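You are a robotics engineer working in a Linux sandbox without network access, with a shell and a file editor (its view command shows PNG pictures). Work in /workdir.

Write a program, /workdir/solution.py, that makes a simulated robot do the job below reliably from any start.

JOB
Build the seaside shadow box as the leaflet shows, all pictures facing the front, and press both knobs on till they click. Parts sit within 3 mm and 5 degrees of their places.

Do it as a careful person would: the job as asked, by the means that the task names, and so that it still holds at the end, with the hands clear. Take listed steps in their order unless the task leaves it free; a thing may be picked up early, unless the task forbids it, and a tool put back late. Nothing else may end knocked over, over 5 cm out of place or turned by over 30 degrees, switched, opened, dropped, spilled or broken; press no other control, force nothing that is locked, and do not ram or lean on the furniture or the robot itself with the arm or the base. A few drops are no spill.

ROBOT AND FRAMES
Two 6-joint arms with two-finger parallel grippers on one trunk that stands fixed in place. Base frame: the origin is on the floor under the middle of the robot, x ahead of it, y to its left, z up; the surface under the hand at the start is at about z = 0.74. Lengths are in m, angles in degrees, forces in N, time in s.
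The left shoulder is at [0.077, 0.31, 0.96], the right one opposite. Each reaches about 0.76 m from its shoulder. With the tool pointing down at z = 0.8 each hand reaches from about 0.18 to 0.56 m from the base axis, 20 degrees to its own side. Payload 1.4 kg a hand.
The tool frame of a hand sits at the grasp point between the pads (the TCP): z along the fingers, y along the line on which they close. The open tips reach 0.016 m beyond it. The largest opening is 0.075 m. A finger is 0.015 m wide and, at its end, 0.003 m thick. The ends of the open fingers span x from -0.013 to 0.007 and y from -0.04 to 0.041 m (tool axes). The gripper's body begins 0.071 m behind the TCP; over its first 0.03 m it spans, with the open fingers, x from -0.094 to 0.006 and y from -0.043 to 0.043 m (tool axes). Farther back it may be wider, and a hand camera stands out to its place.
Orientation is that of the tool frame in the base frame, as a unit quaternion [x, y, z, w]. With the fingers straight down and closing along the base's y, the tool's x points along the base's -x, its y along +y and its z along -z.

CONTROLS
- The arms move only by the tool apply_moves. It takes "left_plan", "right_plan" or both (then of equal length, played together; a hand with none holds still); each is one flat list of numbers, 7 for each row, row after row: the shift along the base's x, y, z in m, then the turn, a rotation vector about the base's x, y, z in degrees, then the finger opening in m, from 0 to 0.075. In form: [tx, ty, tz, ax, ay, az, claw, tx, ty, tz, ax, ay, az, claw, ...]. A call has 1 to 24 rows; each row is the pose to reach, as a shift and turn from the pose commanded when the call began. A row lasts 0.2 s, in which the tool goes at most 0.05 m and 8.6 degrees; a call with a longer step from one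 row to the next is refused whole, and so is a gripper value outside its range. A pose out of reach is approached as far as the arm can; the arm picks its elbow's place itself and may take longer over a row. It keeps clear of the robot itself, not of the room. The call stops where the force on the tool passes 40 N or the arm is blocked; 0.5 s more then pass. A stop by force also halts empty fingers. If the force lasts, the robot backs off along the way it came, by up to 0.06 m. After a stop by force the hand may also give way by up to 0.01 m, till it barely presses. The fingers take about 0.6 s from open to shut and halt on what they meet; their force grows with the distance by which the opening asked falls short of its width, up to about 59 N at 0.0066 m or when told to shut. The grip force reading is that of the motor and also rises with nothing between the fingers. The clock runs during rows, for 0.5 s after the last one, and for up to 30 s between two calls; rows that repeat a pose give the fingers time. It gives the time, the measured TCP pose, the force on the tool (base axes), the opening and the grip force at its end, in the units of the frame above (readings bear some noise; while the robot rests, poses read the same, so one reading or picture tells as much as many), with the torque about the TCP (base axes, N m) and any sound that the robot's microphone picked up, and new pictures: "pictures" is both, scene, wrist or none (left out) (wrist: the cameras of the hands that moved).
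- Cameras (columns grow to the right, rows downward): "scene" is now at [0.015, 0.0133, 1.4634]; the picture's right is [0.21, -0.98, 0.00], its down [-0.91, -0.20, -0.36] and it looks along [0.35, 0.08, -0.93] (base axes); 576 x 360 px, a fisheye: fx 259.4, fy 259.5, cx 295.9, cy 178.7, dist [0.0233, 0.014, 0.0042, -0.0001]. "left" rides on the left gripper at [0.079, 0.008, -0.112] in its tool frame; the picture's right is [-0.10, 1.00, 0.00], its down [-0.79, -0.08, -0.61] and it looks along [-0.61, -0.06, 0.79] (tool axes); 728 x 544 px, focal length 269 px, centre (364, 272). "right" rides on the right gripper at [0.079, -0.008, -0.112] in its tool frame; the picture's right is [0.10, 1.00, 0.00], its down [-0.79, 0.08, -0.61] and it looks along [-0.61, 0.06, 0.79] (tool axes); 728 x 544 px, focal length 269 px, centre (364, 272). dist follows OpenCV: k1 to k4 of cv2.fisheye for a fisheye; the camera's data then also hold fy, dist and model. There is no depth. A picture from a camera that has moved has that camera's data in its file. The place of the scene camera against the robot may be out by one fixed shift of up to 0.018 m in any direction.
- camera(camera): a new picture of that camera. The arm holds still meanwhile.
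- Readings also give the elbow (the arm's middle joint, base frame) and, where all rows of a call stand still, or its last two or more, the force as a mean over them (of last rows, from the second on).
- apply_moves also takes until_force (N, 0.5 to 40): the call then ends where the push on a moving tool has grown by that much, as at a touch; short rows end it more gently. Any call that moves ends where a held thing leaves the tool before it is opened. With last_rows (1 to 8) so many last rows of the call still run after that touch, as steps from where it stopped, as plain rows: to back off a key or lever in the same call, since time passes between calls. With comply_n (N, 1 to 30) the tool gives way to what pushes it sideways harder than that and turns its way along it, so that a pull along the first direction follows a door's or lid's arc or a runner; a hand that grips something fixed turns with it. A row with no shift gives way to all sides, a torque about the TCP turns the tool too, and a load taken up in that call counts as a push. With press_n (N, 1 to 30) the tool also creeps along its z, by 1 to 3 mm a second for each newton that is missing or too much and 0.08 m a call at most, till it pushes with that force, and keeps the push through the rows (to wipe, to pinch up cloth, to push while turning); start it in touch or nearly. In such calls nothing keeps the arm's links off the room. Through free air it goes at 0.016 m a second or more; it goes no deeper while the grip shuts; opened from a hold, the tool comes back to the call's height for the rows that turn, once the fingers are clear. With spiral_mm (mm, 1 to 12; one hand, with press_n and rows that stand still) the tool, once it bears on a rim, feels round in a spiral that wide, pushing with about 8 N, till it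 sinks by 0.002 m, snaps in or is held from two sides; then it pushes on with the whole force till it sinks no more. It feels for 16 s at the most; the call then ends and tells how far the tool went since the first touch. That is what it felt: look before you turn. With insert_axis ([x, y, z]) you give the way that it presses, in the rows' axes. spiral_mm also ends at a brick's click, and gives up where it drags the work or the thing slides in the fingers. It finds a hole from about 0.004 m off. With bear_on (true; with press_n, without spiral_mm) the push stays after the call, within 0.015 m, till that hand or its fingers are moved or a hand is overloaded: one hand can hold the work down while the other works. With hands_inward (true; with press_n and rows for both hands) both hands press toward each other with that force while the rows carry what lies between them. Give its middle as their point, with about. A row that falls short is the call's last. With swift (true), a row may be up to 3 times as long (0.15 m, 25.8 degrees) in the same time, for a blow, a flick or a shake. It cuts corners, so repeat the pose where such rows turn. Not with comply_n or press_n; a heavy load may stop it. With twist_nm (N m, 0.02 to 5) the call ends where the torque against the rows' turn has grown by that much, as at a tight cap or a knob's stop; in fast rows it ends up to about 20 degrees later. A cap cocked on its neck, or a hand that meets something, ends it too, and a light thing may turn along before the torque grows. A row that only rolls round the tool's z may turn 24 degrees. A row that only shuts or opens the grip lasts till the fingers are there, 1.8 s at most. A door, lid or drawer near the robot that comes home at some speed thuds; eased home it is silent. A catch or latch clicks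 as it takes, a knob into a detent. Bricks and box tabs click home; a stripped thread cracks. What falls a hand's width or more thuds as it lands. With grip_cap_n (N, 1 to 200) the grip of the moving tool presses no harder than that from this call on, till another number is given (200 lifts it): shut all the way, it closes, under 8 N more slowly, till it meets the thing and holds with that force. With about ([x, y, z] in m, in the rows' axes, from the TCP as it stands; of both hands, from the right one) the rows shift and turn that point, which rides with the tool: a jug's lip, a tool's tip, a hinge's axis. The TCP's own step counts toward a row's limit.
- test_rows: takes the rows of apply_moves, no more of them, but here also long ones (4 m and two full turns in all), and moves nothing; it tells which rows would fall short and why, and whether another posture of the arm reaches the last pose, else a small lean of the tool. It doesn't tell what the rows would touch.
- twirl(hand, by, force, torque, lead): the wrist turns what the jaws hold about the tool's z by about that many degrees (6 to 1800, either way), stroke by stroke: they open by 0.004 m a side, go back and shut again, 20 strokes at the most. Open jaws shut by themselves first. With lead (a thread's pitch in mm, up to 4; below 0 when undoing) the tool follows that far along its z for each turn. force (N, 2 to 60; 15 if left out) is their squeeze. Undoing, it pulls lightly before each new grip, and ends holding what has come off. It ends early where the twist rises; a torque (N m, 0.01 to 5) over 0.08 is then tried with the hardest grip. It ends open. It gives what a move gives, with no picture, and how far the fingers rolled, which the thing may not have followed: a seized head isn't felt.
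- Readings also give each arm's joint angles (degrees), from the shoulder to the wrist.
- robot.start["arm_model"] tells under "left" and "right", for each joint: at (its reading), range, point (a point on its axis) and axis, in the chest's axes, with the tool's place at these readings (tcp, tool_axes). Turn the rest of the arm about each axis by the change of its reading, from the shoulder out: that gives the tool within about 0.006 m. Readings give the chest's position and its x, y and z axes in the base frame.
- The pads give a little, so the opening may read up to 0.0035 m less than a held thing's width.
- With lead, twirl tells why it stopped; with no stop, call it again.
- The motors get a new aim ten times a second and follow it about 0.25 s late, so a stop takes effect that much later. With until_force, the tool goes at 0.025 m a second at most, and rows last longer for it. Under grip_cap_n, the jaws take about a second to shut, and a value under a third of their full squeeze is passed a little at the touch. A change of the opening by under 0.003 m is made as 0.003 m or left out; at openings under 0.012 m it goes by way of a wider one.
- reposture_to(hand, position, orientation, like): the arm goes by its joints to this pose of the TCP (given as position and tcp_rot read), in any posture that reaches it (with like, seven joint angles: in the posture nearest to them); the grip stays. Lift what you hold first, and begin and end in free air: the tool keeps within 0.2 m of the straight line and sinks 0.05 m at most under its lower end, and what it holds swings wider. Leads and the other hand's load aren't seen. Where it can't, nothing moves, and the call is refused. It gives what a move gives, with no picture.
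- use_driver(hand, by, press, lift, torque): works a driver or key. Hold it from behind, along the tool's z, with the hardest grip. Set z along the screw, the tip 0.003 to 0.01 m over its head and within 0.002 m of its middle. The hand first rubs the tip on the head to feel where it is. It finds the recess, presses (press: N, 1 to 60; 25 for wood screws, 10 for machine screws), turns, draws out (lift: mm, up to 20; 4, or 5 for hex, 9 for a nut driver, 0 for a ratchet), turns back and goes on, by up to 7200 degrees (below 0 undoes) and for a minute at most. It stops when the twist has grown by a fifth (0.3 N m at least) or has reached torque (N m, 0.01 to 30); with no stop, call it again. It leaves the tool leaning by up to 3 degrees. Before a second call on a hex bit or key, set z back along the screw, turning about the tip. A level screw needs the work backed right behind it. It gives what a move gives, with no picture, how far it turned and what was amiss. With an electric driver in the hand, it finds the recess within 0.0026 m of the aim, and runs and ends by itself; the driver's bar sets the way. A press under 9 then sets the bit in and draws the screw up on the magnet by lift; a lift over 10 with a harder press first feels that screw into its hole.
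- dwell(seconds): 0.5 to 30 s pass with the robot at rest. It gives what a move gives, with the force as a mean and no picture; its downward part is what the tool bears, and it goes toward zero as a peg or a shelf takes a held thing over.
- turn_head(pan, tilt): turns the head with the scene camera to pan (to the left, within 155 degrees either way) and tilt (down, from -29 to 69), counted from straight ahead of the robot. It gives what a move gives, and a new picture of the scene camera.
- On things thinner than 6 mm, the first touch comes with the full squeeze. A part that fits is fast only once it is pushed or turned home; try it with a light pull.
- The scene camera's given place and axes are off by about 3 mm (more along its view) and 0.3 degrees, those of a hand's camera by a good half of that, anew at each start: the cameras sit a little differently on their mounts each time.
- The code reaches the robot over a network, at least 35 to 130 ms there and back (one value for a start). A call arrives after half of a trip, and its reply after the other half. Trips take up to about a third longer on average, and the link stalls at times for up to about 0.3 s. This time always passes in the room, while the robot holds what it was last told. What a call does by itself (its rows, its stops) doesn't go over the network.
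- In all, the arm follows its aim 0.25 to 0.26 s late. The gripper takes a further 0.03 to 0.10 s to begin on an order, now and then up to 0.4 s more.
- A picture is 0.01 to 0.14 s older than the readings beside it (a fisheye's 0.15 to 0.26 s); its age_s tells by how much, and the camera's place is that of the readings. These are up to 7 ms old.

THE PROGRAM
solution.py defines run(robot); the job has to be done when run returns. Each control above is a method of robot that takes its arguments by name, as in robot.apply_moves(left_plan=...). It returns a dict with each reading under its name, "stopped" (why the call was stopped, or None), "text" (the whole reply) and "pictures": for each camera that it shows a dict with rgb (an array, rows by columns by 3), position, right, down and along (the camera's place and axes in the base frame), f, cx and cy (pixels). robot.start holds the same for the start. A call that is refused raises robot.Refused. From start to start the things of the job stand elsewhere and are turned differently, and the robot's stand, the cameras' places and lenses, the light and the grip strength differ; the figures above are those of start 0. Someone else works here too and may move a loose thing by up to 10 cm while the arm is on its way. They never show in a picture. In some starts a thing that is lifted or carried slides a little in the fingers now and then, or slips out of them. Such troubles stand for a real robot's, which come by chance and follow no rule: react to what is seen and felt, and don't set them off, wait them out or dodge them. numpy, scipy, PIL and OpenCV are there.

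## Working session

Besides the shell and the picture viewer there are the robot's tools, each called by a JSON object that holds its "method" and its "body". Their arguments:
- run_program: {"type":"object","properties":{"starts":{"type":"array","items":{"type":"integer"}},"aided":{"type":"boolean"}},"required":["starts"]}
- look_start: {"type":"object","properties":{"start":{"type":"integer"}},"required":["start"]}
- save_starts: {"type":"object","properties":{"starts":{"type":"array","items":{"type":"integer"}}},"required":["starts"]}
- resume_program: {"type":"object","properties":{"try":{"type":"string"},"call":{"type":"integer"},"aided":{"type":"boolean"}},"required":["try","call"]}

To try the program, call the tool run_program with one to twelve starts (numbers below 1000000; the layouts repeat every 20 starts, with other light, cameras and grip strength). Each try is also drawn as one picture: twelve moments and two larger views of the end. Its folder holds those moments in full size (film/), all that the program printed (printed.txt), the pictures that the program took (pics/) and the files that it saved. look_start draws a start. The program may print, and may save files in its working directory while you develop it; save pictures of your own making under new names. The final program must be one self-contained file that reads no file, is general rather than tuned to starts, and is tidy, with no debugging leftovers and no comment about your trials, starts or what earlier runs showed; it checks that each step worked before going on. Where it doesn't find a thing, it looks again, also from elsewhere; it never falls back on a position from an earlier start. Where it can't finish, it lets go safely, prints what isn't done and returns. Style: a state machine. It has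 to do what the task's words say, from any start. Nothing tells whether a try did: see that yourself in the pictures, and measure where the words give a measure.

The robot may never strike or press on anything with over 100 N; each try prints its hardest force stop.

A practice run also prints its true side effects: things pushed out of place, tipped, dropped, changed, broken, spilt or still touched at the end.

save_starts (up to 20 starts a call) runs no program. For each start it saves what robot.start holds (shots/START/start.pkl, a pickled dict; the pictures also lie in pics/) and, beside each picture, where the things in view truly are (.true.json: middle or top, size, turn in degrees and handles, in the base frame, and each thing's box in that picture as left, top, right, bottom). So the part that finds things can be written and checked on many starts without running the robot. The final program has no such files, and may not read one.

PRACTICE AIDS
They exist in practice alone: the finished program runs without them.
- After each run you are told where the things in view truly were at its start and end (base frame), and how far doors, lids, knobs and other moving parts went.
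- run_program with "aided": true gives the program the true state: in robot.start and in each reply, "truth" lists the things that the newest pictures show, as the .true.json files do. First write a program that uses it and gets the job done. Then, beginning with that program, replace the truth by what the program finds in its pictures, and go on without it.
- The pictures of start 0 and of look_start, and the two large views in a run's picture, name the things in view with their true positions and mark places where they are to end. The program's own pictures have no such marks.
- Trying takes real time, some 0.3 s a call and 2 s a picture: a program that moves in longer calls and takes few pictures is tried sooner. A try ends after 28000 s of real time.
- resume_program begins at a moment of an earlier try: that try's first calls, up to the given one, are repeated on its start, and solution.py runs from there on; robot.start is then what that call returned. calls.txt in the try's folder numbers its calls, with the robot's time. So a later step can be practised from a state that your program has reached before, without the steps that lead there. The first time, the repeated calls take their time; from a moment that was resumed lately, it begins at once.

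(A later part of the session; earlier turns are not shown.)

{"method": "run_program", "body": {"starts": [44,47,43,49,41,48,51,52,53,54,56,57], "aided": true}}

```text
start 44: the program ran to its end; ended at 1053 s after 595 calls; force stops 0; side effects: none; picture: runs/033_start44/film.png
truly, at the start (base frame, m): shadow box frame middle [0.462, 0.087, 0.8], turned -83.0 degrees; surf cutout middle [0.344, 0.413, 0.76], turned -91.0 degrees; beach hut cutout middle [0.341, 0.266, 0.77], turned -91.0 degrees; boat cutout middle [0.396, 0.265, 0.778], turned -91.0 degrees; wave cutout middle [0.399, 0.412, 0.765], turned -91.0 degrees; pier cutout middle [0.46, 0.423, 0.778], turned -91.0 degrees; lighthouse cutout middle [0.456, 0.253, 0.791], turned -91.0 degrees; big wheel cutout middle [0.458, 0.333, 0.791], turned -91.0 degrees; striped side panel middle [0.534, 0.413, 0.792], turned -91.0 degrees; striped side panel middle [0.532, 0.281, 0.792], turned -91.0 degrees; sky panel middle [0.52, -0.203, 0.792], turned -91.0 degrees; clear pane middle [0.465, -0.201, 0.792], turned -91.0 degrees; top frame middle [0.298, -0.136, 0.764], turned -105.0 degrees; corner knob middle [0.318, -0.333, 0.756], turned -91.0 degrees; corner knob middle [0.383, -0.335, 0.756], turned -91.0 degrees; panel board middle [0.405, -0.23, 0.75], turned -91.0 degrees
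truly, at the end (base frame, m): shadow box frame middle [0.348, 0.078, 0.8], turned -121.0 degrees; surf cutout middle [0.317, 0.097, 0.766], turned -121.0 degrees; beach hut cutout middle [0.352, 0.118, 0.776], turned -121.0 degrees; boat cutout middle [0.314, 0.055, 0.784], turned -121.0 degrees; wave cutout middle [0.349, 0.078, 0.771], turned -121.0 degrees; pier cutout middle [0.381, 0.096, 0.784], turned -121.0 degrees; lighthouse cutout middle [0.341, 0.027, 0.797], turned -121.0 degrees; big wheel cutout middle [0.377, 0.056, 0.797], turned -121.0 degrees; striped side panel middle [0.305, 0.007, 0.798], turned 149.0 degrees; striped side panel middle [0.39, 0.149, 0.798], turned -31.0 degrees; sky panel middle [0.396, 0.05, 0.798], turned -121.0 degrees; clear pane middle [0.299, 0.108, 0.798], turned -121.0 degrees; top frame middle [0.347, 0.078, 0.858], turned -121.0 degrees; corner knob middle [0.342, 0.175, 0.859], turned 58.0 degrees; corner knob middle [0.353, -0.019, 0.859], turned 58.0 degrees; red tape gun middle [0.449, -0.578, 0.769], turned 0.0 degrees
truly, parts that move: brown carton left bottom flap turns from 90 (shut) to 0 (open) degrees: 0 at the start, 0 to 0 on the way, 0 at the end
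The shadow box is built, and both knobs have clicked.
left: 0 real 1525 s

start 47: the program ran to its end; ended at 1042 s after 563 calls; force stops 0; side effects: none; picture: runs/033_start47/film.png
truly, at the start (base frame, m): shadow box frame middle [0.385, -0.056, 0.8], turned 139.0 degrees; surf cutout middle [0.233, 0.314, 0.76], turned -87.0 degrees; beach hut cutout middle [0.24, 0.167, 0.77], turned -87.0 degrees; boat cutout middle [0.295, 0.17, 0.778], turned -87.0 degrees; wave cutout middle [0.288, 0.316, 0.765], turned -87.0 degrees; pier cutout middle [0.347, 0.332, 0.778], turned -87.0 degrees; lighthouse cutout middle [0.355, 0.162, 0.791], turned -87.0 degrees; big wheel cutout middle [0.351, 0.242, 0.791], turned -87.0 degrees; striped side panel middle [0.422, 0.327, 0.792], turned -87.0 degrees; striped side panel middle [0.429, 0.195, 0.792], turned -87.0 degrees; sky panel middle [0.433, -0.337, 0.792], turned -83.0 degrees; clear pane middle [0.379, -0.343, 0.792], turned -83.0 degrees; top frame middle [0.238, -0.275, 0.761], turned 172.0 degrees; corner knob middle [0.276, -0.491, 0.756], turned -63.0 degrees; corner knob middle [0.315, -0.487, 0.756], turned -83.0 degrees; panel board middle [0.323, -0.38, 0.75], turned -83.0 degrees
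truly, at the end (base frame, m): shadow box frame middle [0.316, -0.016, 0.8], turned 38.0 degrees; surf cutout middle [0.339, -0.045, 0.766], turned 38.0 degrees; beach hut cutout middle [0.299, -0.052, 0.776], turned 37.0 degrees; boat cutout middle [0.357, -0.006, 0.784], turned 38.0 degrees; wave cutout middle [0.316, -0.015, 0.771], turned 38.0 degrees; pier cutout middle [0.28, -0.021, 0.784], turned 38.0 degrees; lighthouse cutout middle [0.342, 0.03, 0.797], turned 38.0 degrees; big wheel cutout middle [0.297, 0.016, 0.797], turned 38.0 degrees; striped side panel middle [0.382, 0.034, 0.798], turned 128.0 degrees; striped side panel middle [0.252, -0.067, 0.798], turned -52.0 degrees; sky panel middle [0.282, 0.028, 0.798], turned 38.0 degrees; clear pane middle [0.351, -0.061, 0.798], turned 38.0 degrees; top frame middle [0.317, -0.016, 0.858], turned -142.0 degrees; corner knob middle [0.346, 0.076, 0.859], turned -25.0 degrees; corner knob middle [0.286, -0.109, 0.859], turned 45.0 degrees; panel board middle [0.323, -0.38, 0.75], turned -83.0 degrees
The shadow box is built, and both knobs have clicked.
left: 0 real 1545 s

start 43: the program ran to its end; ended at 991 s after 574 calls; force stops 0; side effects: none; picture: runs/033_start43/film.png
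truly, at the start (base frame, m): shadow box frame middle [0.444, -0.122, 0.8], turned -64.0 degrees; surf cutout middle [0.292, 0.251, 0.76], turned -89.0 degrees; beach hut cutout middle [0.295, 0.104, 0.77], turned -89.0 degrees; boat cutout middle [0.35, 0.105, 0.778], turned -89.0 degrees; wave cutout middle [0.347, 0.252, 0.765], turned -89.0 degrees; pier cutout middle [0.407, 0.266, 0.778], turned -89.0 degrees; lighthouse cutout middle [0.41, 0.096, 0.791], turned -89.0 degrees; big wheel cutout middle [0.409, 0.176, 0.791], turned -89.0 degrees; striped side panel middle [0.482, 0.259, 0.792], turned -89.0 degrees; striped side panel middle [0.485, 0.127, 0.792], turned -89.0 degrees; sky panel middle [0.474, -0.415, 0.792], turned -92.0 degrees; clear pane middle [0.419, -0.413, 0.792], turned -92.0 degrees; top frame middle [0.26, -0.4, 0.768], turned -23.0 degrees; corner knob middle [0.297, -0.55, 0.756], turned 101.0 degrees; corner knob middle [0.349, -0.563, 0.756], turned 125.0 degrees; cutout board middle [0.398, 0.191, 0.75], turned -89.0 degrees
truly, at the end (base frame, m): shadow box frame middle [0.315, -0.063, 0.8], turned -1.0 degrees; surf cutout middle [0.315, -0.099, 0.766], turned -1.0 degrees; beach hut cutout middle [0.279, -0.08, 0.776], turned -1.0 degrees; boat cutout middle [0.353, -0.081, 0.784], turned -1.0 degrees; wave cutout middle [0.316, -0.062, 0.771], turned -1.0 degrees; pier cutout middle [0.284, -0.044, 0.784], turned -1.0 degrees; lighthouse cutout middle [0.364, -0.043, 0.797], turned -1.0 degrees; big wheel cutout middle [0.32, -0.026, 0.797], turned -1.0 degrees; striped side panel middle [0.398, -0.064, 0.798], turned -91.0 degrees; striped side panel middle [0.233, -0.062, 0.798], turned -91.0 degrees; sky panel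 middle [0.316, -0.007, 0.798], turned -1.0 degrees; clear pane middle [0.315, -0.12, 0.798], turned -1.0 degrees; top frame middle [0.316, -0.063, 0.858], turned -1.0 degrees; corner knob middle [0.234, -0.117, 0.859], turned 161.0 degrees; corner knob middle [0.397, -0.01, 0.859], turned -116.0 degrees; panel board middle [0.358, -0.441, 0.75], turned -92.0 degrees
The shadow box is built, and both knobs have clicked.
left: 0 real 1448 s

start 49: the program ran to its end; ended at 1025 s after 543 calls; force stops 0; side effects: none; picture: runs/033_start49/film.png
truly, at the start (base frame, m): shadow box frame middle [0.456, -0.014, 0.8], turned -132.0 degrees; surf cutout middle [0.33, 0.399, 0.76], turned -89.0 degrees; beach hut cutout middle [0.332, 0.252, 0.77], turned -89.0 degrees; boat cutout middle [0.387, 0.253, 0.778], turned -89.0 degrees; wave cutout middle [0.385, 0.4, 0.765], turned -89.0 degrees; pier cutout middle [0.445, 0.413, 0.778], turned -89.0 degrees; lighthouse cutout middle [0.447, 0.243, 0.791], turned -89.0 degrees; big wheel cutout middle [0.446, 0.323, 0.791], turned -89.0 degrees; striped side panel middle [0.52, 0.405, 0.792], turned -89.0 degrees; striped side panel middle [0.522, 0.273, 0.792], turned -89.0 degrees; sky panel middle [0.538, -0.291, 0.792], turned -92.0 degrees; clear pane middle [0.483, -0.289, 0.792], turned -92.0 degrees; top frame middle [0.351, -0.222, 0.761], turned -179.0 degrees; corner knob middle [0.313, -0.416, 0.756], turned 60.0 degrees; corner knob middle [0.48, -0.417, 0.756], turned 9.0 degrees; cutout board middle [0.436, 0.338, 0.75], turned -89.0 degrees
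truly, at the end (base frame, m): shadow box frame middle [0.376, -0.01, 0.8], turned -135.0 degrees; surf cutout middle [0.35, 0.015, 0.766], turned -135.0 degrees; beach hut cutout middle [0.389, 0.027, 0.776], turned -135.0 degrees; boat cutout middle [0.337, -0.025, 0.784], turned -135.0 degrees; wave cutout middle [0.377, -0.011, 0.771], turned -135.0 degrees; pier cutout middle [0.412, -0.001, 0.784], turned -135.0 degrees; lighthouse cutout middle [0.356, -0.059, 0.797], turned -135.0 degrees; big wheel cutout middle [0.399, -0.039, 0.797], turned -135.0 degrees; striped side panel middle [0.318, -0.069, 0.798], turned 135.0 degrees; striped side panel middle [0.435, 0.048, 0.798], turned -45.0 degrees; sky panel middle [0.416, -0.051, 0.798], turned -135.0 degrees; clear pane middle [0.336, 0.03, 0.798], turned -135.0 degrees; top frame middle [0.376, -0.011, 0.858], turned -135.0 degrees; corner knob middle [0.357, -0.106, 0.859], turned -165.0 degrees; corner knob middle [0.395, 0.085, 0.859], turned -126.0 degrees; cutout board middle [0.435, 0.338, 0.75], turned -89.0 degrees
The shadow box is built, and both knobs have clicked.
left: 0 real 1481 s

start 41: the program ran to its end; ended at 1046 s after 575 calls; force stops 0; side effects: none; picture: runs/033_start41/film.png
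truly, at the start (base frame, m): shadow box frame middle [0.527, -0.14, 0.8], turned -23.0 degrees; surf cutout middle [0.389, 0.238, 0.76], turned -92.0 degrees; beach hut cutout middle [0.384, 0.091, 0.77], turned -92.0 degrees; boat cutout middle [0.439, 0.09, 0.778], turned -92.0 degrees; wave cutout middle [0.444, 0.237, 0.765], turned -92.0 degrees; pier cutout middle [0.504, 0.248, 0.778], turned -92.0 degrees; lighthouse cutout middle [0.499, 0.078, 0.791], turned -92.0 degrees; big wheel cutout middle [0.502, 0.158, 0.791], turned -92.0 degrees; striped side panel middle [0.579, 0.236, 0.792], turned -92.0 degrees; striped side panel middle [0.575, 0.104, 0.792], turned -92.0 degrees; sky panel middle [0.594, -0.396, 0.792], turned -83.0 degrees; clear pane middle [0.539, -0.402, 0.792], turned -83.0 degrees; top frame middle [0.409, -0.392, 0.769], turned -29.0 degrees; corner knob middle [0.411, -0.553, 0.756], turned -83.0 degrees; corner knob middle [0.459, -0.538, 0.756], turned 110.0 degrees; panel board middle [0.483, -0.439, 0.75], turned -83.0 degrees
truly, at the end (base frame, m): shadow box frame middle [0.404, -0.053, 0.8], turned 0.0 degrees; surf cutout middle [0.404, -0.089, 0.766], turned 0.0 degrees; beach hut cutout middle [0.368, -0.07, 0.776], turned 0.0 degrees; boat cutout middle [0.442, -0.07, 0.784], turned 0.0 degrees; wave cutout middle [0.404, -0.052, 0.771], turned 0.0 degrees; pier cutout middle [0.372, -0.034, 0.784], turned 0.0 degrees; lighthouse cutout middle [0.452, -0.032, 0.797], turned 0.0 degrees; big wheel cutout middle [0.408, -0.016, 0.797], turned 0.0 degrees; striped side panel middle [0.486, -0.053, 0.798], turned -90.0 degrees; striped side panel middle [0.322, -0.053, 0.798], turned -90.0 degrees; sky panel middle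 [0.404, 0.003, 0.798], turned 0.0 degrees; clear pane middle [0.404, -0.109, 0.798], turned 0.0 degrees; top frame middle [0.404, -0.053, 0.858], turned 0.0 degrees; corner knob middle [0.323, -0.108, 0.859], turned -173.0 degrees; panel board middle [0.483, -0.439, 0.75], turned -83.0 degrees
The shadow box is built, and both knobs have clicked.
left: 0 real 1477 s

start 48: the program ran to its end; ended at 1001 s after 564 calls; force stops 0; side effects: none; picture: runs/033_start48/film.png
truly, at the start (base frame, m): shadow box frame middle [0.475, 0.075, 0.8], turned -93.0 degrees; surf cutout middle [0.331, 0.394, 0.76], turned -92.0 degrees; beach hut cutout middle [0.326, 0.247, 0.77], turned -92.0 degrees; boat cutout middle [0.381, 0.245, 0.778], turned -92.0 degrees; wave cutout middle [0.386, 0.392, 0.765], turned -92.0 degrees; pier cutout middle [0.447, 0.403, 0.778], turned -92.0 degrees; lighthouse cutout middle [0.44, 0.233, 0.791], turned -92.0 degrees; big wheel cutout middle [0.443, 0.313, 0.791], turned -92.0 degrees; striped side panel middle [0.521, 0.391, 0.792], turned -92.0 degrees; striped side panel middle [0.516, 0.259, 0.792], turned -92.0 degrees; sky panel middle [0.557, -0.223, 0.792], turned -91.0 degrees; clear pane middle [0.502, -0.223, 0.792], turned -91.0 degrees; top frame middle [0.36, -0.192, 0.769], turned 129.0 degrees; corner knob middle [0.355, -0.356, 0.756], turned -91.0 degrees; corner knob middle [0.515, -0.339, 0.756], turned -171.0 degrees; panel board middle [0.442, -0.252, 0.75], turned -91.0 degrees
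truly, at the end (base frame, m): shadow box frame middle [0.342, 0.059, 0.8], turned -90.0 degrees; surf cutout middle [0.307, 0.059, 0.766], turned -90.0 degrees; beach hut cutout middle [0.326, 0.095, 0.776], turned -90.0 degrees; boat cutout middle [0.325, 0.021, 0.784], turned -90.0 degrees; wave cutout middle [0.344, 0.059, 0.771], turned -90.0 degrees; pier cutout middle [0.362, 0.091, 0.784], turned -90.0 degrees; lighthouse cutout middle [0.363, 0.011, 0.797], turned -90.0 degrees; big wheel cutout middle [0.379, 0.055, 0.797], turned -90.0 degrees; striped side panel middle [0.342, -0.023, 0.798], turned 180.0 degrees; striped side panel middle [0.343, 0.142, 0.798], turned 0.0 degrees; sky panel middle [0.399, 0.058, 0.798], turned -90.0 degrees; clear pane middle [0.286, 0.058, 0.798], turned -90.0 degrees; top frame middle [0.343, 0.059, 0.858], turned -90.0 degrees; corner knob middle [0.397, -0.022, 0.859], turned -151.0 degrees; corner knob middle [0.288, 0.139, 0.859], turned -111.0 degrees; red tape gun middle [0.449, -0.577, 0.769], turned 0.0 degrees
truly, parts that move: brown carton left bottom flap turns from 90 (shut) to 0 (open) degrees: 0 at the start, 0 to 0 on the way, 0 at the end
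The shadow box is built, and both knobs have clicked.
left: 0 real 1450 s

start 51: the program ran to its end; ended at 1105 s after 623 calls; force stops 0; side effects: none; picture: runs/033_start51/film.png
truly, at the start (base frame, m): shadow box frame middle [0.479, -0.038, 0.8], turned -143.0 degrees; surf cutout middle [0.331, 0.301, 0.76], turned -86.0 degrees; beach hut cutout middle [0.342, 0.155, 0.77], turned -86.0 degrees; boat cutout middle [0.397, 0.159, 0.778], turned -86.0 degrees; wave cutout middle [0.386, 0.305, 0.765], turned -86.0 degrees; pier cutout middle [0.445, 0.323, 0.778], turned -86.0 degrees; lighthouse cutout middle [0.458, 0.153, 0.791], turned -86.0 degrees; big wheel cutout middle [0.452, 0.233, 0.791], turned -86.0 degrees; striped side panel middle [0.52, 0.32, 0.792], turned -86.0 degrees; striped side panel middle [0.53, 0.188, 0.792], turned -86.0 degrees; sky panel middle [0.55, -0.315, 0.792], turned -88.0 degrees; clear pane middle [0.495, -0.317, 0.792], turned -88.0 degrees; top frame middle [0.368, -0.277, 0.767], turned 148.0 degrees; corner knob middle [0.383, -0.443, 0.756], turned 168.0 degrees; corner knob middle [0.525, -0.453, 0.756], turned 142.0 degrees; panel board middle [0.436, -0.349, 0.75], turned -88.0 degrees
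truly, at the end (base frame, m): shadow box frame middle [0.374, -0.028, 0.8], turned -142.0 degrees; surf cutout middle [0.352, 0.001, 0.766], turned -142.0 degrees; beach hut cutout middle [0.392, 0.007, 0.776], turned -142.0 degrees; boat cutout middle [0.334, -0.038, 0.784], turned -142.0 degrees; wave cutout middle [0.374, -0.029, 0.771], turned -142.0 degrees; pier cutout middle [0.411, -0.023, 0.784], turned -142.0 degrees; lighthouse cutout middle [0.349, -0.074, 0.797], turned -142.0 degrees; big wheel cutout middle [0.394, -0.06, 0.797], turned -142.0 degrees; striped side panel middle [0.309, -0.079, 0.798], turned -52.0 degrees; striped side panel middle [0.439, 0.022, 0.798], turned -52.0 degrees; sky panel middle [0.408, -0.072, 0.798], turned -142.0 degrees; clear pane middle [0.339, 0.016, 0.798], turned -142.0 degrees; top frame middle [0.374, -0.028, 0.858], turned -142.0 degrees; corner knob middle [0.404, 0.064, 0.859], turned -34.0 degrees; corner knob middle [0.344, -0.12, 0.859], turned 30.0 degrees; panel board middle [0.436, -0.349, 0.75], turned -88.0 degrees
Trouble: something is in the way of the big wheel.
The shadow box is built, and both knobs have clicked.
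left: 0 real 1551 s

start 52: the program ran to its end; ended at 1075 s after 584 calls; force stops 0; side effects: none; picture: runs/033_start52/film.png
truly, at the start (base frame, m): shadow box frame middle [0.496, -0.003, 0.8], turned -161.0 degrees; surf cutout middle [0.34, 0.369, 0.76], turned -88.0 degrees; beach hut cutout middle [0.345, 0.222, 0.77], turned -88.0 degrees; boat cutout middle [0.4, 0.224, 0.778], turned -88.0 degrees; wave cutout middle [0.395, 0.371, 0.765], turned -88.0 degrees; pier cutout middle [0.455, 0.386, 0.778], turned -88.0 degrees; lighthouse cutout middle [0.461, 0.216, 0.791], turned -88.0 degrees; big wheel cutout middle [0.458, 0.296, 0.791], turned -88.0 degrees; striped side panel middle [0.53, 0.379, 0.792], turned -88.0 degrees; striped side panel middle [0.535, 0.248, 0.792], turned -88.0 degrees; sky panel middle [0.531, -0.314, 0.792], turned -93.0 degrees; clear pane middle [0.476, -0.311, 0.792], turned -93.0 degrees; top frame middle [0.316, -0.233, 0.765], turned 9.0 degrees; corner knob middle [0.323, -0.437, 0.756], turned -93.0 degrees; corner knob middle [0.372, -0.457, 0.756], turned -25.0 degrees; panel board middle [0.414, -0.337, 0.75], turned -93.0 degrees
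truly, at the end (base frame, m): shadow box frame middle [0.379, 0.008, 0.8], turned -135.0 degrees; surf cutout middle [0.354, 0.034, 0.766], turned -135.0 degrees; beach hut cutout middle [0.393, 0.046, 0.776], turned -135.0 degrees; boat cutout middle [0.341, -0.006, 0.784], turned -135.0 degrees; wave cutout middle [0.38, 0.008, 0.771], turned -135.0 degrees; pier cutout middle [0.416, 0.018, 0.784], turned -135.0 degrees; lighthouse cutout middle [0.36, -0.04, 0.797], turned -135.0 degrees; big wheel cutout middle [0.403, -0.02, 0.797], turned -135.0 degrees; striped side panel middle [0.321, -0.049, 0.798], turned 135.0 degrees; striped side panel middle [0.438, 0.066, 0.798], turned -45.0 degrees; sky panel middle [0.419, -0.031, 0.798], turned -135.0 degrees; clear pane middle [0.34, 0.048, 0.798], turned -135.0 degrees; top frame middle [0.38, 0.009, 0.858], turned 45.0 degrees; corner knob middle [0.398, 0.104, 0.859], turned 11.0 degrees; corner knob middle [0.36, -0.087, 0.859], turned 80.0 degrees; panel board middle [0.414, -0.337, 0.75], turned -93.0 degrees
The shadow box is built, and both knobs have clicked.
left: 0 real 1571 s

start 53: the program ran to its end; ended at 1214 s after 648 calls; force stops 0; side effects: none; picture: runs/033_start53/film.png
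truly, at the start (base frame, m): shadow box frame middle [0.45, 0.073, 0.8], turned -158.0 degrees; surf cutout middle [0.321, 0.386, 0.76], turned -87.0 degrees; beach hut cutout middle [0.328, 0.239, 0.77], turned -87.0 degrees; boat cutout middle [0.383, 0.242, 0.778], turned -87.0 degrees; wave cutout middle [0.376, 0.389, 0.765], turned -87.0 degrees; pier cutout middle [0.436, 0.404, 0.778], turned -87.0 degrees; lighthouse cutout middle [0.444, 0.235, 0.791], turned -87.0 degrees; big wheel cutout middle [0.44, 0.314, 0.791], turned -87.0 degrees; striped side panel middle [0.511, 0.399, 0.792], turned -87.0 degrees; striped side panel middle [0.517, 0.267, 0.792], turned -87.0 degrees; sky panel middle [0.517, -0.189, 0.792], turned -91.0 degrees; clear pane middle [0.462, -0.189, 0.792], turned -91.0 degrees; top frame middle [0.298, -0.149, 0.765], turned 84.0 degrees; corner knob middle [0.316, -0.322, 0.756], turned -91.0 degrees; corner knob middle [0.41, -0.307, 0.756], turned -78.0 degrees; cutout board middle [0.429, 0.329, 0.75], turned -87.0 degrees
truly, at the end (base frame, m): shadow box frame middle [0.344, 0.053, 0.8], turned -105.0 degrees; surf cutout middle [0.31, 0.062, 0.766], turned -105.0 degrees; beach hut cutout middle [0.337, 0.092, 0.776], turned -105.0 degrees; boat cutout middle [0.318, 0.021, 0.784], turned -105.0 degrees; wave cutout middle [0.345, 0.052, 0.771], turned -105.0 degrees; pier cutout middle [0.371, 0.079, 0.784], turned -105.0 degrees; lighthouse cutout middle [0.353, 0.001, 0.797], turned -105.0 degrees; big wheel cutout middle [0.379, 0.04, 0.797], turned -105.0 degrees; striped side panel middle [0.324, -0.027, 0.798], turned 165.0 degrees; striped side panel middle [0.366, 0.132, 0.798], turned -15.0 degrees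; sky panel middle [0.399, 0.039, 0.798], turned -105.0 degrees; clear pane middle [0.29, 0.067, 0.798], turned -105.0 degrees; top frame middle [0.345, 0.053, 0.858], turned 75.0 degrees; corner knob middle [0.377, -0.039, 0.859], turned -135.0 degrees; corner knob middle [0.312, 0.145, 0.859], turned 27.0 degrees; cutout board middle [0.43, 0.329, 0.75], turned -87.0 degrees
The shadow box is built, and both knobs have clicked.
left: 0 real 1779 s

start 54: the program ran to its end; ended at 1016 s after 552 calls; force stops 0; side effects: none; picture: runs/033_start54/film.png
truly, at the start (base frame, m): shadow box frame middle [0.458, -0.131, 0.8], turned 50.0 degrees; surf cutout middle [0.327, 0.278, 0.76], turned -92.0 degrees; beach hut cutout middle [0.321, 0.131, 0.77], turned -92.0 degrees; boat cutout middle [0.376, 0.129, 0.778], turned -92.0 degrees; wave cutout middle [0.382, 0.276, 0.765], turned -92.0 degrees; pier cutout middle [0.442, 0.286, 0.778], turned -92.0 degrees; lighthouse cutout middle [0.435, 0.117, 0.791], turned -92.0 degrees; big wheel cutout middle [0.439, 0.197, 0.791], turned -92.0 degrees; striped side panel middle [0.517, 0.275, 0.792], turned -92.0 degrees; striped side panel middle [0.511, 0.143, 0.792], turned -92.0 degrees; sky panel middle [0.538, -0.412, 0.792], turned -88.0 degrees; clear pane middle [0.483, -0.414, 0.792], turned -88.0 degrees; top frame middle [0.308, -0.432, 0.767], turned 80.0 degrees; corner knob middle [0.444, -0.566, 0.756], turned -177.0 degrees; corner knob middle [0.495, -0.546, 0.756], turned 161.0 degrees; panel board middle [0.424, -0.446, 0.75], turned -88.0 degrees
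truly, at the end (base frame, m): shadow box frame middle [0.351, -0.058, 0.8], turned 53.0 degrees; surf cutout middle [0.38, -0.08, 0.766], turned 53.0 degrees; beach hut cutout middle [0.344, -0.097, 0.776], turned 53.0 degrees; boat cutout middle [0.388, -0.038, 0.784], turned 53.0 degrees; wave cutout middle [0.351, -0.057, 0.771], turned 53.0 degrees; pier cutout middle [0.317, -0.072, 0.784], turned 53.0 degrees; lighthouse cutout middle [0.363, -0.007, 0.797], turned 53.0 degrees; big wheel cutout middle [0.324, -0.033, 0.797], turned 53.0 degrees; striped side panel middle [0.401, 0.008, 0.798], turned 143.0 degrees; striped side panel middle [0.302, -0.124, 0.798], turned -37.0 degrees; sky panel middle [0.307, -0.024, 0.798], turned 53.0 degrees; clear pane middle [0.397, -0.091, 0.798], turned 53.0 degrees; top frame middle [0.352, -0.059, 0.858], turned -127.0 degrees; corner knob middle [0.356, 0.039, 0.859], turned 87.0 degrees; corner knob middle [0.347, -0.155, 0.859], turned -147.0 degrees; panel board middle [0.424, -0.446, 0.75], turned -88.0 degrees
The shadow box is built, and both knobs have clicked.
left: 0 real 1466 s

start 56: the program ran to its end; ended at 1101 s after 585 calls; force stops 0; side effects: none; picture: runs/033_start56/film.png
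truly, at the start (base frame, m): shadow box frame middle [0.494, -0.031, 0.8], turned -92.0 degrees; surf cutout middle [0.339, 0.337, 0.76], turned -94.0 degrees; beach hut cutout middle [0.328, 0.191, 0.77], turned -94.0 degrees; boat cutout middle [0.383, 0.187, 0.778], turned -94.0 degrees; wave cutout middle [0.393, 0.333, 0.765], turned -94.0 degrees; pier cutout middle [0.454, 0.342, 0.778], turned -94.0 degrees; lighthouse cutout middle [0.442, 0.173, 0.791], turned -94.0 degrees; big wheel cutout middle [0.448, 0.252, 0.791], turned -94.0 degrees; striped side panel middle [0.528, 0.328, 0.792], turned -94.0 degrees; striped side panel middle [0.519, 0.196, 0.792], turned -94.0 degrees; sky panel middle [0.531, -0.339, 0.792], turned -93.0 degrees; clear pane middle [0.476, -0.337, 0.792], turned -93.0 degrees; top frame middle [0.356, -0.332, 0.77], turned -93.0 degrees; corner knob middle [0.381, -0.448, 0.756], turned 53.0 degrees; corner knob middle [0.425, -0.452, 0.756], turned -111.0 degrees; panel board middle [0.415, -0.364, 0.75], turned -93.0 degrees
truly, at the end (base frame, m): shadow box frame middle [0.368, -0.017, 0.8], turned -119.0 degrees; surf cutout middle [0.337, 0.0, 0.766], turned -119.0 degrees; beach hut cutout middle [0.371, 0.022, 0.776], turned -119.0 degrees; boat cutout middle [0.334, -0.042, 0.784], turned -120.0 degrees; wave cutout middle [0.369, -0.018, 0.771], turned -120.0 degrees; pier cutout middle [0.4, 0.001, 0.784], turned -120.0 degrees; lighthouse cutout middle [0.362, -0.07, 0.797], turned -120.0 degrees; big wheel cutout middle [0.398, -0.039, 0.797], turned -120.0 degrees; striped side panel middle [0.328, -0.089, 0.798], turned 151.0 degrees; striped side panel middle [0.408, 0.055, 0.798], turned -30.0 degrees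; sky panel middle [0.417, -0.045, 0.798], turned -119.0 degrees; clear pane middle [0.319, 0.01, 0.798], turned -120.0 degrees; top frame middle [0.368, -0.017, 0.858], turned 61.0 degrees; corner knob middle [0.376, -0.114, 0.859], turned 113.0 degrees; corner knob middle [0.36, 0.079, 0.859], turned -19.0 degrees; panel board middle [0.415, -0.364, 0.75], turned -93.0 degrees
The shadow box is built, and both knobs have clicked.
left: 0 real 1598 s

start 57: the program ran to its end; ended at 1363 s after 785 calls; force stops 0; side effects: none; picture: runs/033_start57/film.png
truly, at the start (base frame, m): shadow box frame middle [0.458, -0.071, 0.8], turned -120.0 degrees; surf cutout middle [0.334, 0.277, 0.76], turned -96.0 degrees; beach hut cutout middle [0.319, 0.131, 0.77], turned -96.0 degrees; boat cutout middle [0.374, 0.125, 0.778], turned -96.0 degrees; wave cutout middle [0.389, 0.271, 0.765], turned -96.0 degrees; pier cutout middle [0.45, 0.278, 0.778], turned -96.0 degrees; lighthouse cutout middle [0.433, 0.109, 0.791], turned -96.0 degrees; big wheel cutout middle [0.441, 0.189, 0.791], turned -96.0 degrees; striped side panel middle [0.524, 0.262, 0.792], turned -96.0 degrees; striped side panel middle [0.51, 0.131, 0.792], turned -96.0 degrees; sky panel middle [0.528, -0.359, 0.792], turned -85.0 degrees; clear pane middle [0.473, -0.364, 0.792], turned -85.0 degrees; top frame middle [0.336, -0.359, 0.77], turned -120.0 degrees; corner knob middle [0.451, -0.494, 0.756], turned -152.0 degrees; corner knob middle [0.521, -0.501, 0.756], turned 177.0 degrees; panel board middle [0.415, -0.398, 0.75], turned -85.0 degrees
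truly, at the end (base frame, m): shadow box frame middle [0.352, -0.058, 0.8], turned -121.0 degrees; surf cutout middle [0.321, -0.039, 0.766], turned -121.0 degrees; beach hut cutout middle [0.356, -0.018, 0.776], turned -120.0 degrees; boat cutout middle [0.318, -0.082, 0.784], turned -121.0 degrees; wave cutout middle [0.353, -0.058, 0.771], turned -121.0 degrees; pier cutout middle [0.385, -0.04, 0.784], turned -121.0 degrees; lighthouse cutout middle [0.345, -0.11, 0.797], turned -121.0 degrees; big wheel cutout middle [0.381, -0.08, 0.797], turned -121.0 degrees; striped side panel middle [0.31, -0.129, 0.798], turned 149.0 degrees; striped side panel middle [0.394, 0.013, 0.798], turned -31.0 degrees; sky panel middle [0.4, -0.087, 0.798], turned -121.0 degrees; clear pane middle [0.303, -0.029, 0.798], turned -121.0 degrees; top frame middle [0.353, -0.058, 0.858], turned -121.0 degrees; corner knob middle [0.346, 0.039, 0.859], turned 89.0 degrees; corner knob middle [0.357, -0.155, 0.859], turned 27.0 degrees; panel board middle [0.415, -0.398, 0.75], turned -85.0 degrees
The shadow box is built, and both knobs have clicked.
left: 0 real 1933 s
```

```bash
cd /workdir; python3 dev/fin.py $(ls runs | grep ^033) 2>&1 | cut -c1-260; for r in runs/033*; do echo $r $(grep -c "STATE straighten" $r/log.txt) $(grep "STATE pick" $r/log.txt | awk '{print $5 $6}' | sed 's/x-\?[0-9]*$//' | sort | uniq -c | awk '$1>1{printf "%s×%s ",$2,$1}') "| drags" $(grep -c "STATE drag" $r/log.txt) $(grep TROUBLE $r/log.txt | cut -c1-80); done
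```

```text
== 033_start41
surf              [0.  0.  1.5 0. ] mean [0.3 0.  1.5 0. ] max tilt 0.0
beach huts        [-0.   0.   1.5  0. ] mean [-0.   0.   1.5  0. ] max tilt 0.0
boat              [-0.  0.  1.  0.] mean [0.1 0.1 1.  0. ] max tilt 0.0
wave              [0. 0. 1. 0.] mean [-0.2  0.   1.   0. ] max tilt 0.0
pier              [-0.   0.   1.5  0. ] mean [0.1 0.  1.5 0. ] max tilt 0.0
lighthouse        [-0.   0.   1.5  0. ] mean [-0.   0.1  1.5  0. ] max tilt 0.0
big wheel         [-0.   0.   1.5  0. ] mean [-0.2  0.2  1.5  0. ] max tilt 0.0
left side panel   [0.4 0.  1.  0. ] mean [0.4 0.  1.  0. ] max tilt 0.0
right side panel  [-0.4  0.   1.   0. ] mean [-0.4  0.   1.   0. ] max tilt 0.0
sky               [ 0.  -0.4  1.   0. ] mean [ 0.  -0.4  1.   0. ] max tilt 0.0
pane              [0.  0.4 1.  0. ] mean [0.  0.4 1.  0. ] max tilt 0.0
top frame         [0.  1.  1.3 0. ] mean [0.  1.  1.3 0. ] max tilt 0.0
front knob        [-0.5 -0.5  1.7  0. ] mean [-0.5 -0.5  1.7  0. ] max tilt 0.0
== 033_start43
surf              [0.6 0.  1.5 0. ] mean [ 0.3 -0.2  1.5  0. ] max tilt 0.0
beach huts        [ 0.3 -0.6  1.5  0. ] mean [ 0.3 -0.3  1.5  0. ] max tilt 0.0
boat              [ 0.3 -0.3  1.   0. ] mean [ 0.3 -0.3  1.   0. ] max tilt 0.0
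wave              [1. 0. 1. 0.] mean [0.4 0.  1.  0. ] max tilt 0.0
pier              [ 0.7 -0.5  1.5  0. ] mean [ 0.2 -0.5  1.5  0. ] max tilt 0.0
lighthouse        [ 0.6 -0.1  1.5  0. ] mean [ 0.2 -0.1  1.5  0. ] max tilt 0.0
big wheel         [0.4 0.1 1.5 0. ] mean [0.4 0.  1.5 0.1] max tilt 2.0
left side panel   [ 0.4 -0.4  1.   0. ] mean [ 0.3 -0.6  1.   0. ] max tilt 0.0
right side panel  [0.6 0.4 1.  0. ] mean [0.4 0.4 1.  0. ] max tilt 0.0
sky               [ 0.  -0.4  1.   0. ] mean [ 0.  -0.4  1.   0. ] max tilt 0.0
pane              [ 1.  -0.6  1.   0. ] mean [ 0.6 -0.3  1.   0. ] max tilt 0.0
top frame         [1.  0.  1.3 0. ] mean [1.  0.  1.3 0. ] max tilt 0.0
front knob        [ 0.5 -0.9  1.7  0. ] mean [ 0.5 -0.9  1.7  0. ] max tilt 0.0
== 033_start44
surf              [-0.3 -0.3  1.5  0. ] mean [-0.3 -0.3  1.5  0. ] max tilt 0.0
beach huts        [-0.3 -0.2  1.5  0. ] mean [-0.3 -0.2  1.5  0. ] max tilt 0.0
boat              [-0.8 -0.3  1.   0. ] mean [-0.6 -0.2  1.   0. ] max tilt 0.0
wave              [-0.5 -0.1  1.   0. ] mean [-0.5 -0.1  1.   0. ] max tilt 0.0
pier              [-0.4  0.   1.5  0. ] mean [-0.4  0.   1.5  0. ] max tilt 0.0
lighthouse        [-0.7 -0.7  1.5  0. ] mean [-0.7 -0.7  1.5  0. ] max tilt 0.0
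big wheel         [-0.1 -0.8  1.5  0. ] mean [-0.2 -0.5  1.5  0.2] max tilt 3.0
left side panel   [-0.1 -0.6  1.   0. ] mean [-0.1 -0.6  1.   0. ] max tilt 0.0
right side panel  [ 0.6 -0.3  1.   0. ] mean [ 0.5 -0.4  1.   0. ] max tilt 0.0
sky               [-0.7 -0.8  1.   0. ] mean [-0.7 -0.8  1.   0. ] max tilt 0.0
pane              [-0.5 -1.1  1.   0. ] mean [-0.1 -0.8  1.   0. ] max tilt 0.0
top frame         [ 0.5 -0.9  1.3  0. ] mean [ 0.5 -0.9  1.3  0. ] max tilt 0.0
front knob        [ 0.4 -0.6  1.7  0. ] mean [ 0.4 -0.6  1.7  0. ] max tilt 0.0
== 033_start47
surf              [ 0.3 -1.   1.5  0. ] mean [ 0.3 -0.9  1.5  0. ] max tilt 0.0
beach huts        [ 0.4 -0.9  1.5  0. ] mean [0.3 0.1 1.5 0. ] max tilt 0.0
boat              [ 0.5 -0.4  1.   0. ] mean [ 0.5 -0.4  1.   0. ] max tilt 0.0
wave              [ 0.6 -0.2  1.   0. ] mean [ 0.6 -0.2  1.   0. ] max tilt 0.0
pier              [ 0.6 -0.8  1.5  0. ] mean [ 0.6 -0.8  1.5  0. ] max tilt 0.0
lighthouse        [ 0.  -0.1  1.5  0. ] mean [ 0.4 -0.4  1.5  0. ] max tilt 0.0
big wheel         [ 0.7 -0.1  1.5  0. ] mean [ 0.6 -0.1  1.5  0.1] max tilt 4.0
left side panel   [ 0.6 -0.8  1.   0. ] mean [ 0.6 -0.8  1.   0. ] max tilt 0.0
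right side panel  [ 0.4 -1.2  1.   0. ] mean [ 0.4 -1.2  1.   0. ] max tilt 0.0
sky               [ 0.3 -0.8  1.   0. ] mean [ 0.3 -0.8  1.   0. ] max tilt 0.0
pane              [-0.1 -0.6  1.   0. ] mean [-0.1 -0.6  1.   0. ] max tilt 0.0
top frame         [ 0.8 -0.6  1.3  0. ] mean [ 0.8 -0.6  1.3  0. ] max tilt 0.0
front knob        [-0.4 -0.3  1.7  0. ] mean [-0.4 -0.3  1.7  0. ] max tilt 0.0
== 033_start48
surf              [0.  1.  1.5 0. ] mean [-0.1  0.1  1.5  0. ] max tilt 0.0
beach huts        [-0.   1.   1.5  0. ] mean [-0.   0.2  1.5  0. ] max tilt 0.0
boat              [-0.  0.  1.  0.] mean [-0.  0.  1.  0.] max tilt 0.0
wave              [0. 1. 1. 0.] mean [0.  0.2 1.  0. ] max tilt 0.0
pier              [0.  1.  1.5 0. ] mean [0.  0.2 1.5 0. ] max tilt 0.0
lighthouse        [0.  0.  1.5 0. ] mean [ 0.  -0.3  1.5  0. ] max tilt 0.0
big wheel         [-0.   1.   1.5  0. ] mean [-0.   0.3  1.5  0. ] max tilt 0.0
left side panel   [-0.6  1.   1.   0. ] mean [-0.6  0.3  1.   0. ] max tilt 0.0
right side panel  [-0.4  0.   1.   0. ] mean [-0.4 -0.6  1.   0. ] max tilt 0.0
sky               [1.  0.6 1.  0. ] mean [ 1.  -0.1  1.   0. ] max tilt 0.0
pane              [1.  0.4 1.  0. ] mean [ 0.3 -0.3  1.   0. ] max tilt 0.0
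top frame         [0.  1.  1.3 0. ] mean [0.  0.6 1.3 0. ] max tilt 0.0
front knob        [0.5 0.5 1.7 0. ] mean [0.5 0.5 1.7 0. ] max tilt 0.0
== 033_start49
surf              [ 0.7 -0.   1.5  0. ] mean [ 0.7 -0.   1.5  0. ] max tilt 0.0
beach huts        [0.6 0.  1.5 0. ] mean [0.6 0.  1.5 0. ] max tilt 0.0
boat              [0.2 0.  1.  0. ] mean [ 0.1 -0.   1.   0. ] max tilt 0.0
wave              [0.  0.4 1.  0. ] mean [0.  0.4 1.  0. ] max tilt 0.0
pier              [0.2 0.1 1.5 0. ] mean [0.2 0.1 1.5 0. ] max tilt 0.0
lighthouse        [ 0.8 -0.5  1.5  0. ] mean [ 0.8 -0.5  1.5  0. ] max tilt 0.0
big wheel         [ 0.2 -0.2  1.5  0. ] mean [ 0.2 -0.2  1.5  0. ] max tilt 0.0
left side panel   [-0.3  0.7  1.   0. ] mean [-0.3  0.7  1.   0. ] max tilt 0.0
right side panel  [0.3 0.7 1.  0. ] mean [0.2 0.6 1.  0. ] max tilt 0.0
sky               [0.7 0.9 1.  0. ] mean [1.2 0.4 1.  0. ] max tilt 0.0
pane              [ 0.  -0.2  1.   0. ] mean [ 0.  -0.2  1.   0. ] max tilt 0.0
top frame         [0.7 0.7 1.3 0. ] mean [0.7 0.7 1.3 0. ] max tilt 0.0
front knob        [-0.1  0.8  1.7  0. ] mean [-0.1  0.8  1.7  0. ] max tilt 0.0
== 033_start51
surf              [-0.5 -0.4  1.5  0. ] mean [-0.1  0.1  1.5  0. ] max tilt 0.0
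beach huts        [0.3 0.5 1.5 0. ] mean [0.2 0.4 1.5 0. ] max tilt 0.0
boat              [-0.3  0.3  1.   0. ] mean [-0.3  0.3  1.   0. ] max tilt 0.0
wave              [ 0.6 -0.2  1.   0. ] mean [ 0.6 -0.2  1.   0. ] max tilt 0.0
pier              [-0.2 -0.1  1.5  0. ] mean [-0.2 -0.1  1.5  0. ] max tilt 0.0
lighthouse        [ 0.  -0.1  1.5  0. ] mean [ 0.  -0.1  1.5  0. ] max tilt 0.0
big wheel         [-0.1  0.6  1.5  0. ] mean [-0.3  0.3  1.5  0.2] max tilt 5.0
left side panel   [0.4 0.6 1.  0. ] mean [0.4 0.6 1.  0. ] max tilt 0.0
right side panel  [0.2 0.2 1.  0. ] mean [0.2 0.2 1.  0. ] max tilt 0.0
sky               [ 0.3 -0.8  1.   0. ] mean [ 0.3 -0.8  1.   0. ] max tilt 0.0
pane              [0.5 0.2 1.  0. ] mean [0.5 0.2 1.  0. ] max tilt 0.0
top frame         [0.  0.  1.3 0. ] mean [0.  0.  1.3 0. ] max tilt 0.0
front knob        [0.2 0.5 1.7 0. ] mean [0.2 0.5 1.7 0. ] max tilt 0.0
== 033_start52
surf              [-0.7 -0.   1.5  0. ] mean [-0.2 -0.1  1.5  0. ] max tilt 0.0
beach huts        [-0.8  0.   1.5  0. ] mean [-0.1 -0.   1.5  0. ] max tilt 0.0
boat              [-1.2  0.   1.   0. ] mean [-0.3  0.1  1.   0. ] max tilt 0.0
wave              [-0.7 -0.3  1.   0. ] mean [-0.1 -0.3  1.   0. ] max tilt 0.0
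pier              [-1.2  0.1  1.5  0. ] mean [-0.6 -0.3  1.5  0. ] max tilt 0.0
lighthouse        [-0.6 -0.5  1.5  0. ] mean [ 0.2 -0.   1.5  0. ] max tilt 0.0
big wheel         [-1.2 -0.2  1.5  0. ] mean [-0.4  0.   1.5  0. ] max tilt 0.0
left side panel   [-0.3  0.7  1.   0. ] mean [0.3 1.1 1.  0. ] max tilt 0.0
right side panel  [-1.1 -0.7  1.   0. ] mean [-0.3 -0.6  1.   0. ] max tilt 0.0
sky               [-0.7 -0.5  1.   0. ] mean [ 0.  -0.5  1.   0. ] max tilt 0.0
pane              [-0.7  0.5  1.   0. ] mean [-0.3  0.6  1.   0. ] max tilt 0.0
top frame         [-1.4  0.   1.3  0. ] mean [-1.3  0.1  1.3  0. ] max tilt 0.0
front knob        [-0.8  0.1  1.7  0. ] mean [-0.8  0.1  1.7  0. ] max tilt 0.0
== 033_start53
surf              [0.1 0.8 1.5 0. ] mean [-0.4  0.3  1.5  0. ] max tilt 0.0
beach huts        [0.1 0.2 1.5 0. ] mean [-0.4 -0.2  1.5  0. ] max tilt 0.0
boat              [-0.4  0.2  1.   0. ] mean [-0.4  0.2  1.   0.1] max tilt 3.0
wave              [0.7 0.2 1.  0. ] mean [ 0.3 -0.2  1.   0. ] max tilt 0.0
pier              [-0.1  0.4  1.5  0. ] mean [-0.4 -0.3  1.5  0. ] max tilt 0.0
lighthouse        [-0.1  1.2  1.5  0. ] mean [-0.2  0.4  1.5  0. ] max tilt 0.0
big wheel         [-0.5  0.2  1.5  0. ] mean [ 0.  -0.2  1.5  0.2] max tilt 5.0
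left side panel   [0.4 0.8 1.  0. ] mean [0.1 0.1 1.  0. ] max tilt 0.0
right side panel  [0.1 1.4 1.  0. ] mean [0.2 1.  1.  0. ] max tilt 0.0
sky               [-0.7  0.4  1.   0. ] mean [-0.4  0.2  1.   0. ] max tilt 0.0
pane              [0.5 0.6 1.  0. ] mean [0.5 0.6 1.  0. ] max tilt 0.0
top frame         [-0.3  1.   1.3  0. ] mean [-0.3  1.   1.3  0. ] max tilt 0.0
front knob        [-0.1 -0.2  1.7  0. ] mean [-0.1 -0.2  1.7  0. ] max tilt 0.0
== 033_start54
surf              [-0.1 -0.4  1.5  0. ] mean [0.3 0.  1.5 0. ] max tilt 0.0
beach huts        [ 0.6 -0.9  1.5  0. ] mean [ 0.3 -0.3  1.5  0. ] max tilt 0.0
boat              [ 0.2 -0.5  1.   0. ] mean [-0.1 -0.   1.   0. ] max tilt 0.0
wave              [ 0.8 -0.4  1.   0. ] mean [0.5 0.1 1.  0. ] max tilt 0.0
pier              [ 0.4 -0.3  1.5  0. ] mean [ 0.3 -0.2  1.5  0. ] max tilt 0.0
lighthouse        [-0.   0.1  1.5  0. ] mean [0.  0.3 1.5 0. ] max tilt 0.0
big wheel         [-0.3 -0.4  1.5  0. ] mean [-0.5 -0.1  1.5  0. ] max tilt 0.0
left side panel   [ 0.2 -0.6  1.   0. ] mean [ 0.1 -0.5  1.   0. ] max tilt 0.0
right side panel  [ 0.4 -0.2  1.   0. ] mean [ 0.4 -0.2  1.   0. ] max tilt 0.0
sky               [ 0.7 -0.8  1.   0. ] mean [ 0.7 -0.8  1.   0. ] max tilt 0.0
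pane              [ 1.3 -0.2  1.   0. ] mean [ 1.3 -0.2  1.   0. ] max tilt 0.0
top frame         [-0.2 -1.4  1.3  0. ] mean [-0.2 -1.4  1.3  0. ] max tilt 0.0
front knob        [ 0.6 -0.7  1.7  0. ] mean [ 0.6 -0.7  1.7  0. ] max tilt 0.0
== 033_start56
surf              [0.2 0.7 1.5 0. ] mean [-0.4  0.3  1.5  0. ] max tilt 0.0
beach huts        [0.4 0.7 1.5 0. ] mean [-0.1  0.4  1.5  0. ] max tilt 0.0
boat              [ 0.3 -0.6  1.   0. ] mean [-0.1 -0.1  1.   0.1] max tilt 3.0
wave              [0.4 0.4 1.  0. ] mean [-0.1  0.1  1.   0. ] max tilt 0.0
pier              [0.7 0.3 1.5 0. ] mean [0.3 0.  1.5 0. ] max tilt 0.0
lighthouse        [ 1.3 -0.5  1.5  0. ] mean [0.5 0.  1.5 0. ] max tilt 0.0
big wheel         [ 0.7 -0.1  1.5  0. ] mean [0.3 0.  1.5 0. ] max tilt 0.0
left side panel   [0.  0.1 1.  0. ] mean [-0.1  0.   1.   0. ] max tilt 0.0
right side panel  [-0.  -0.1  1.   0. ] mean [-0.  -0.1  1.   0. ] max tilt 0.0
sky               [0.7 0.  1.  0. ] mean [0.7 0.  1.  0. ] max tilt 0.0
pane              [0.1 0.5 1.  0. ] mean [0.1 0.5 1.  0. ] max tilt 0.0
top frame         [0.  0.  1.3 0. ] mean [0.  0.  1.3 0. ] max tilt 0.0
front knob        [0.4 1.  1.7 0. ] mean [0.4 1.  1.7 0. ] max tilt 0.0
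== 033_start57
surf              [-0.3 -0.3  1.5  0. ] mean [-0.2 -0.2  1.5  0. ] max tilt 0.0
beach huts        [-0.3 -0.2  1.5  0. ] mean [-0.3 -0.2  1.5  0. ] max tilt 0.0
boat              [0.1 0.2 1.  0. ] mean [0.  0.2 1.  0.1] max tilt 3.0
wave              [-0.5 -0.1  1.   0. ] mean [-0.5 -0.1  1.   0. ] max tilt 0.0
pier              [-0.4  0.   1.5  0. ] mean [-0.4  0.   1.5  0. ] max tilt 0.0
lighthouse        [ 0.2 -0.2  1.5  0. ] mean [-0.3  0.1  1.5  0. ] max tilt 0.0
big wheel         [-0.1 -0.8  1.5  0. ] mean [-0.2 -0.4  1.5  0.3] max tilt 4.0
left side panel   [-0.1 -0.6  1.   0. ] mean [-0.1 -0.6  1.   0. ] max tilt 0.0
right side panel  [0.1 0.6 1.  0. ] mean [-0.2  0.4  1.   0. ] max tilt 0.0
sky               [ 0.1 -0.3  1.   0. ] mean [ 0.2 -0.5  1.   0. ] max tilt 0.0
pane              [ 0.4 -0.5  1.   0. ] mean [ 0.4 -0.5  1.   0. ] max tilt 0.0
top frame         [-0.5  0.9  1.3  0. ] mean [-0.5  0.9  1.3  0. ] max tilt 0.0
front knob        [ 0.4 -0.6  1.7  0. ] mean [ 0.4 -0.6  1.7  0. ] max tilt 0.0
{'name': 'corner knob', 'centre': [0.346, 0.039, 0.859], 'size': [0.018, 0.018, 0.017], 'yaw': 89.0, 'tilt': 0, 'foot_top_z': [0.851, 0.868]}
runs/033_start41 0 | drags 2
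runs/033_start43 1 bigwheel×2 | drags 1
runs/033_start44 2 bigwheel×3 | drags 1
runs/033_start47 1 bigwheel×2 | drags 1
runs/033_start48 0 | drags 1
runs/033_start49 0 | drags 1
runs/033_start51 2 bigwheel×3 | drags 1 287 765 TROUBLE something is in the way of the big wheel
runs/033_start52 0 | drags 1
runs/033_start53 2 bigwheel×2 boat×2 | drags 1
runs/033_start54 0 | drags 1
runs/033_start56 1 boat×2 | drags 1
runs/033_start57 4 bigwheel×4 boat×2 | drags 1
```

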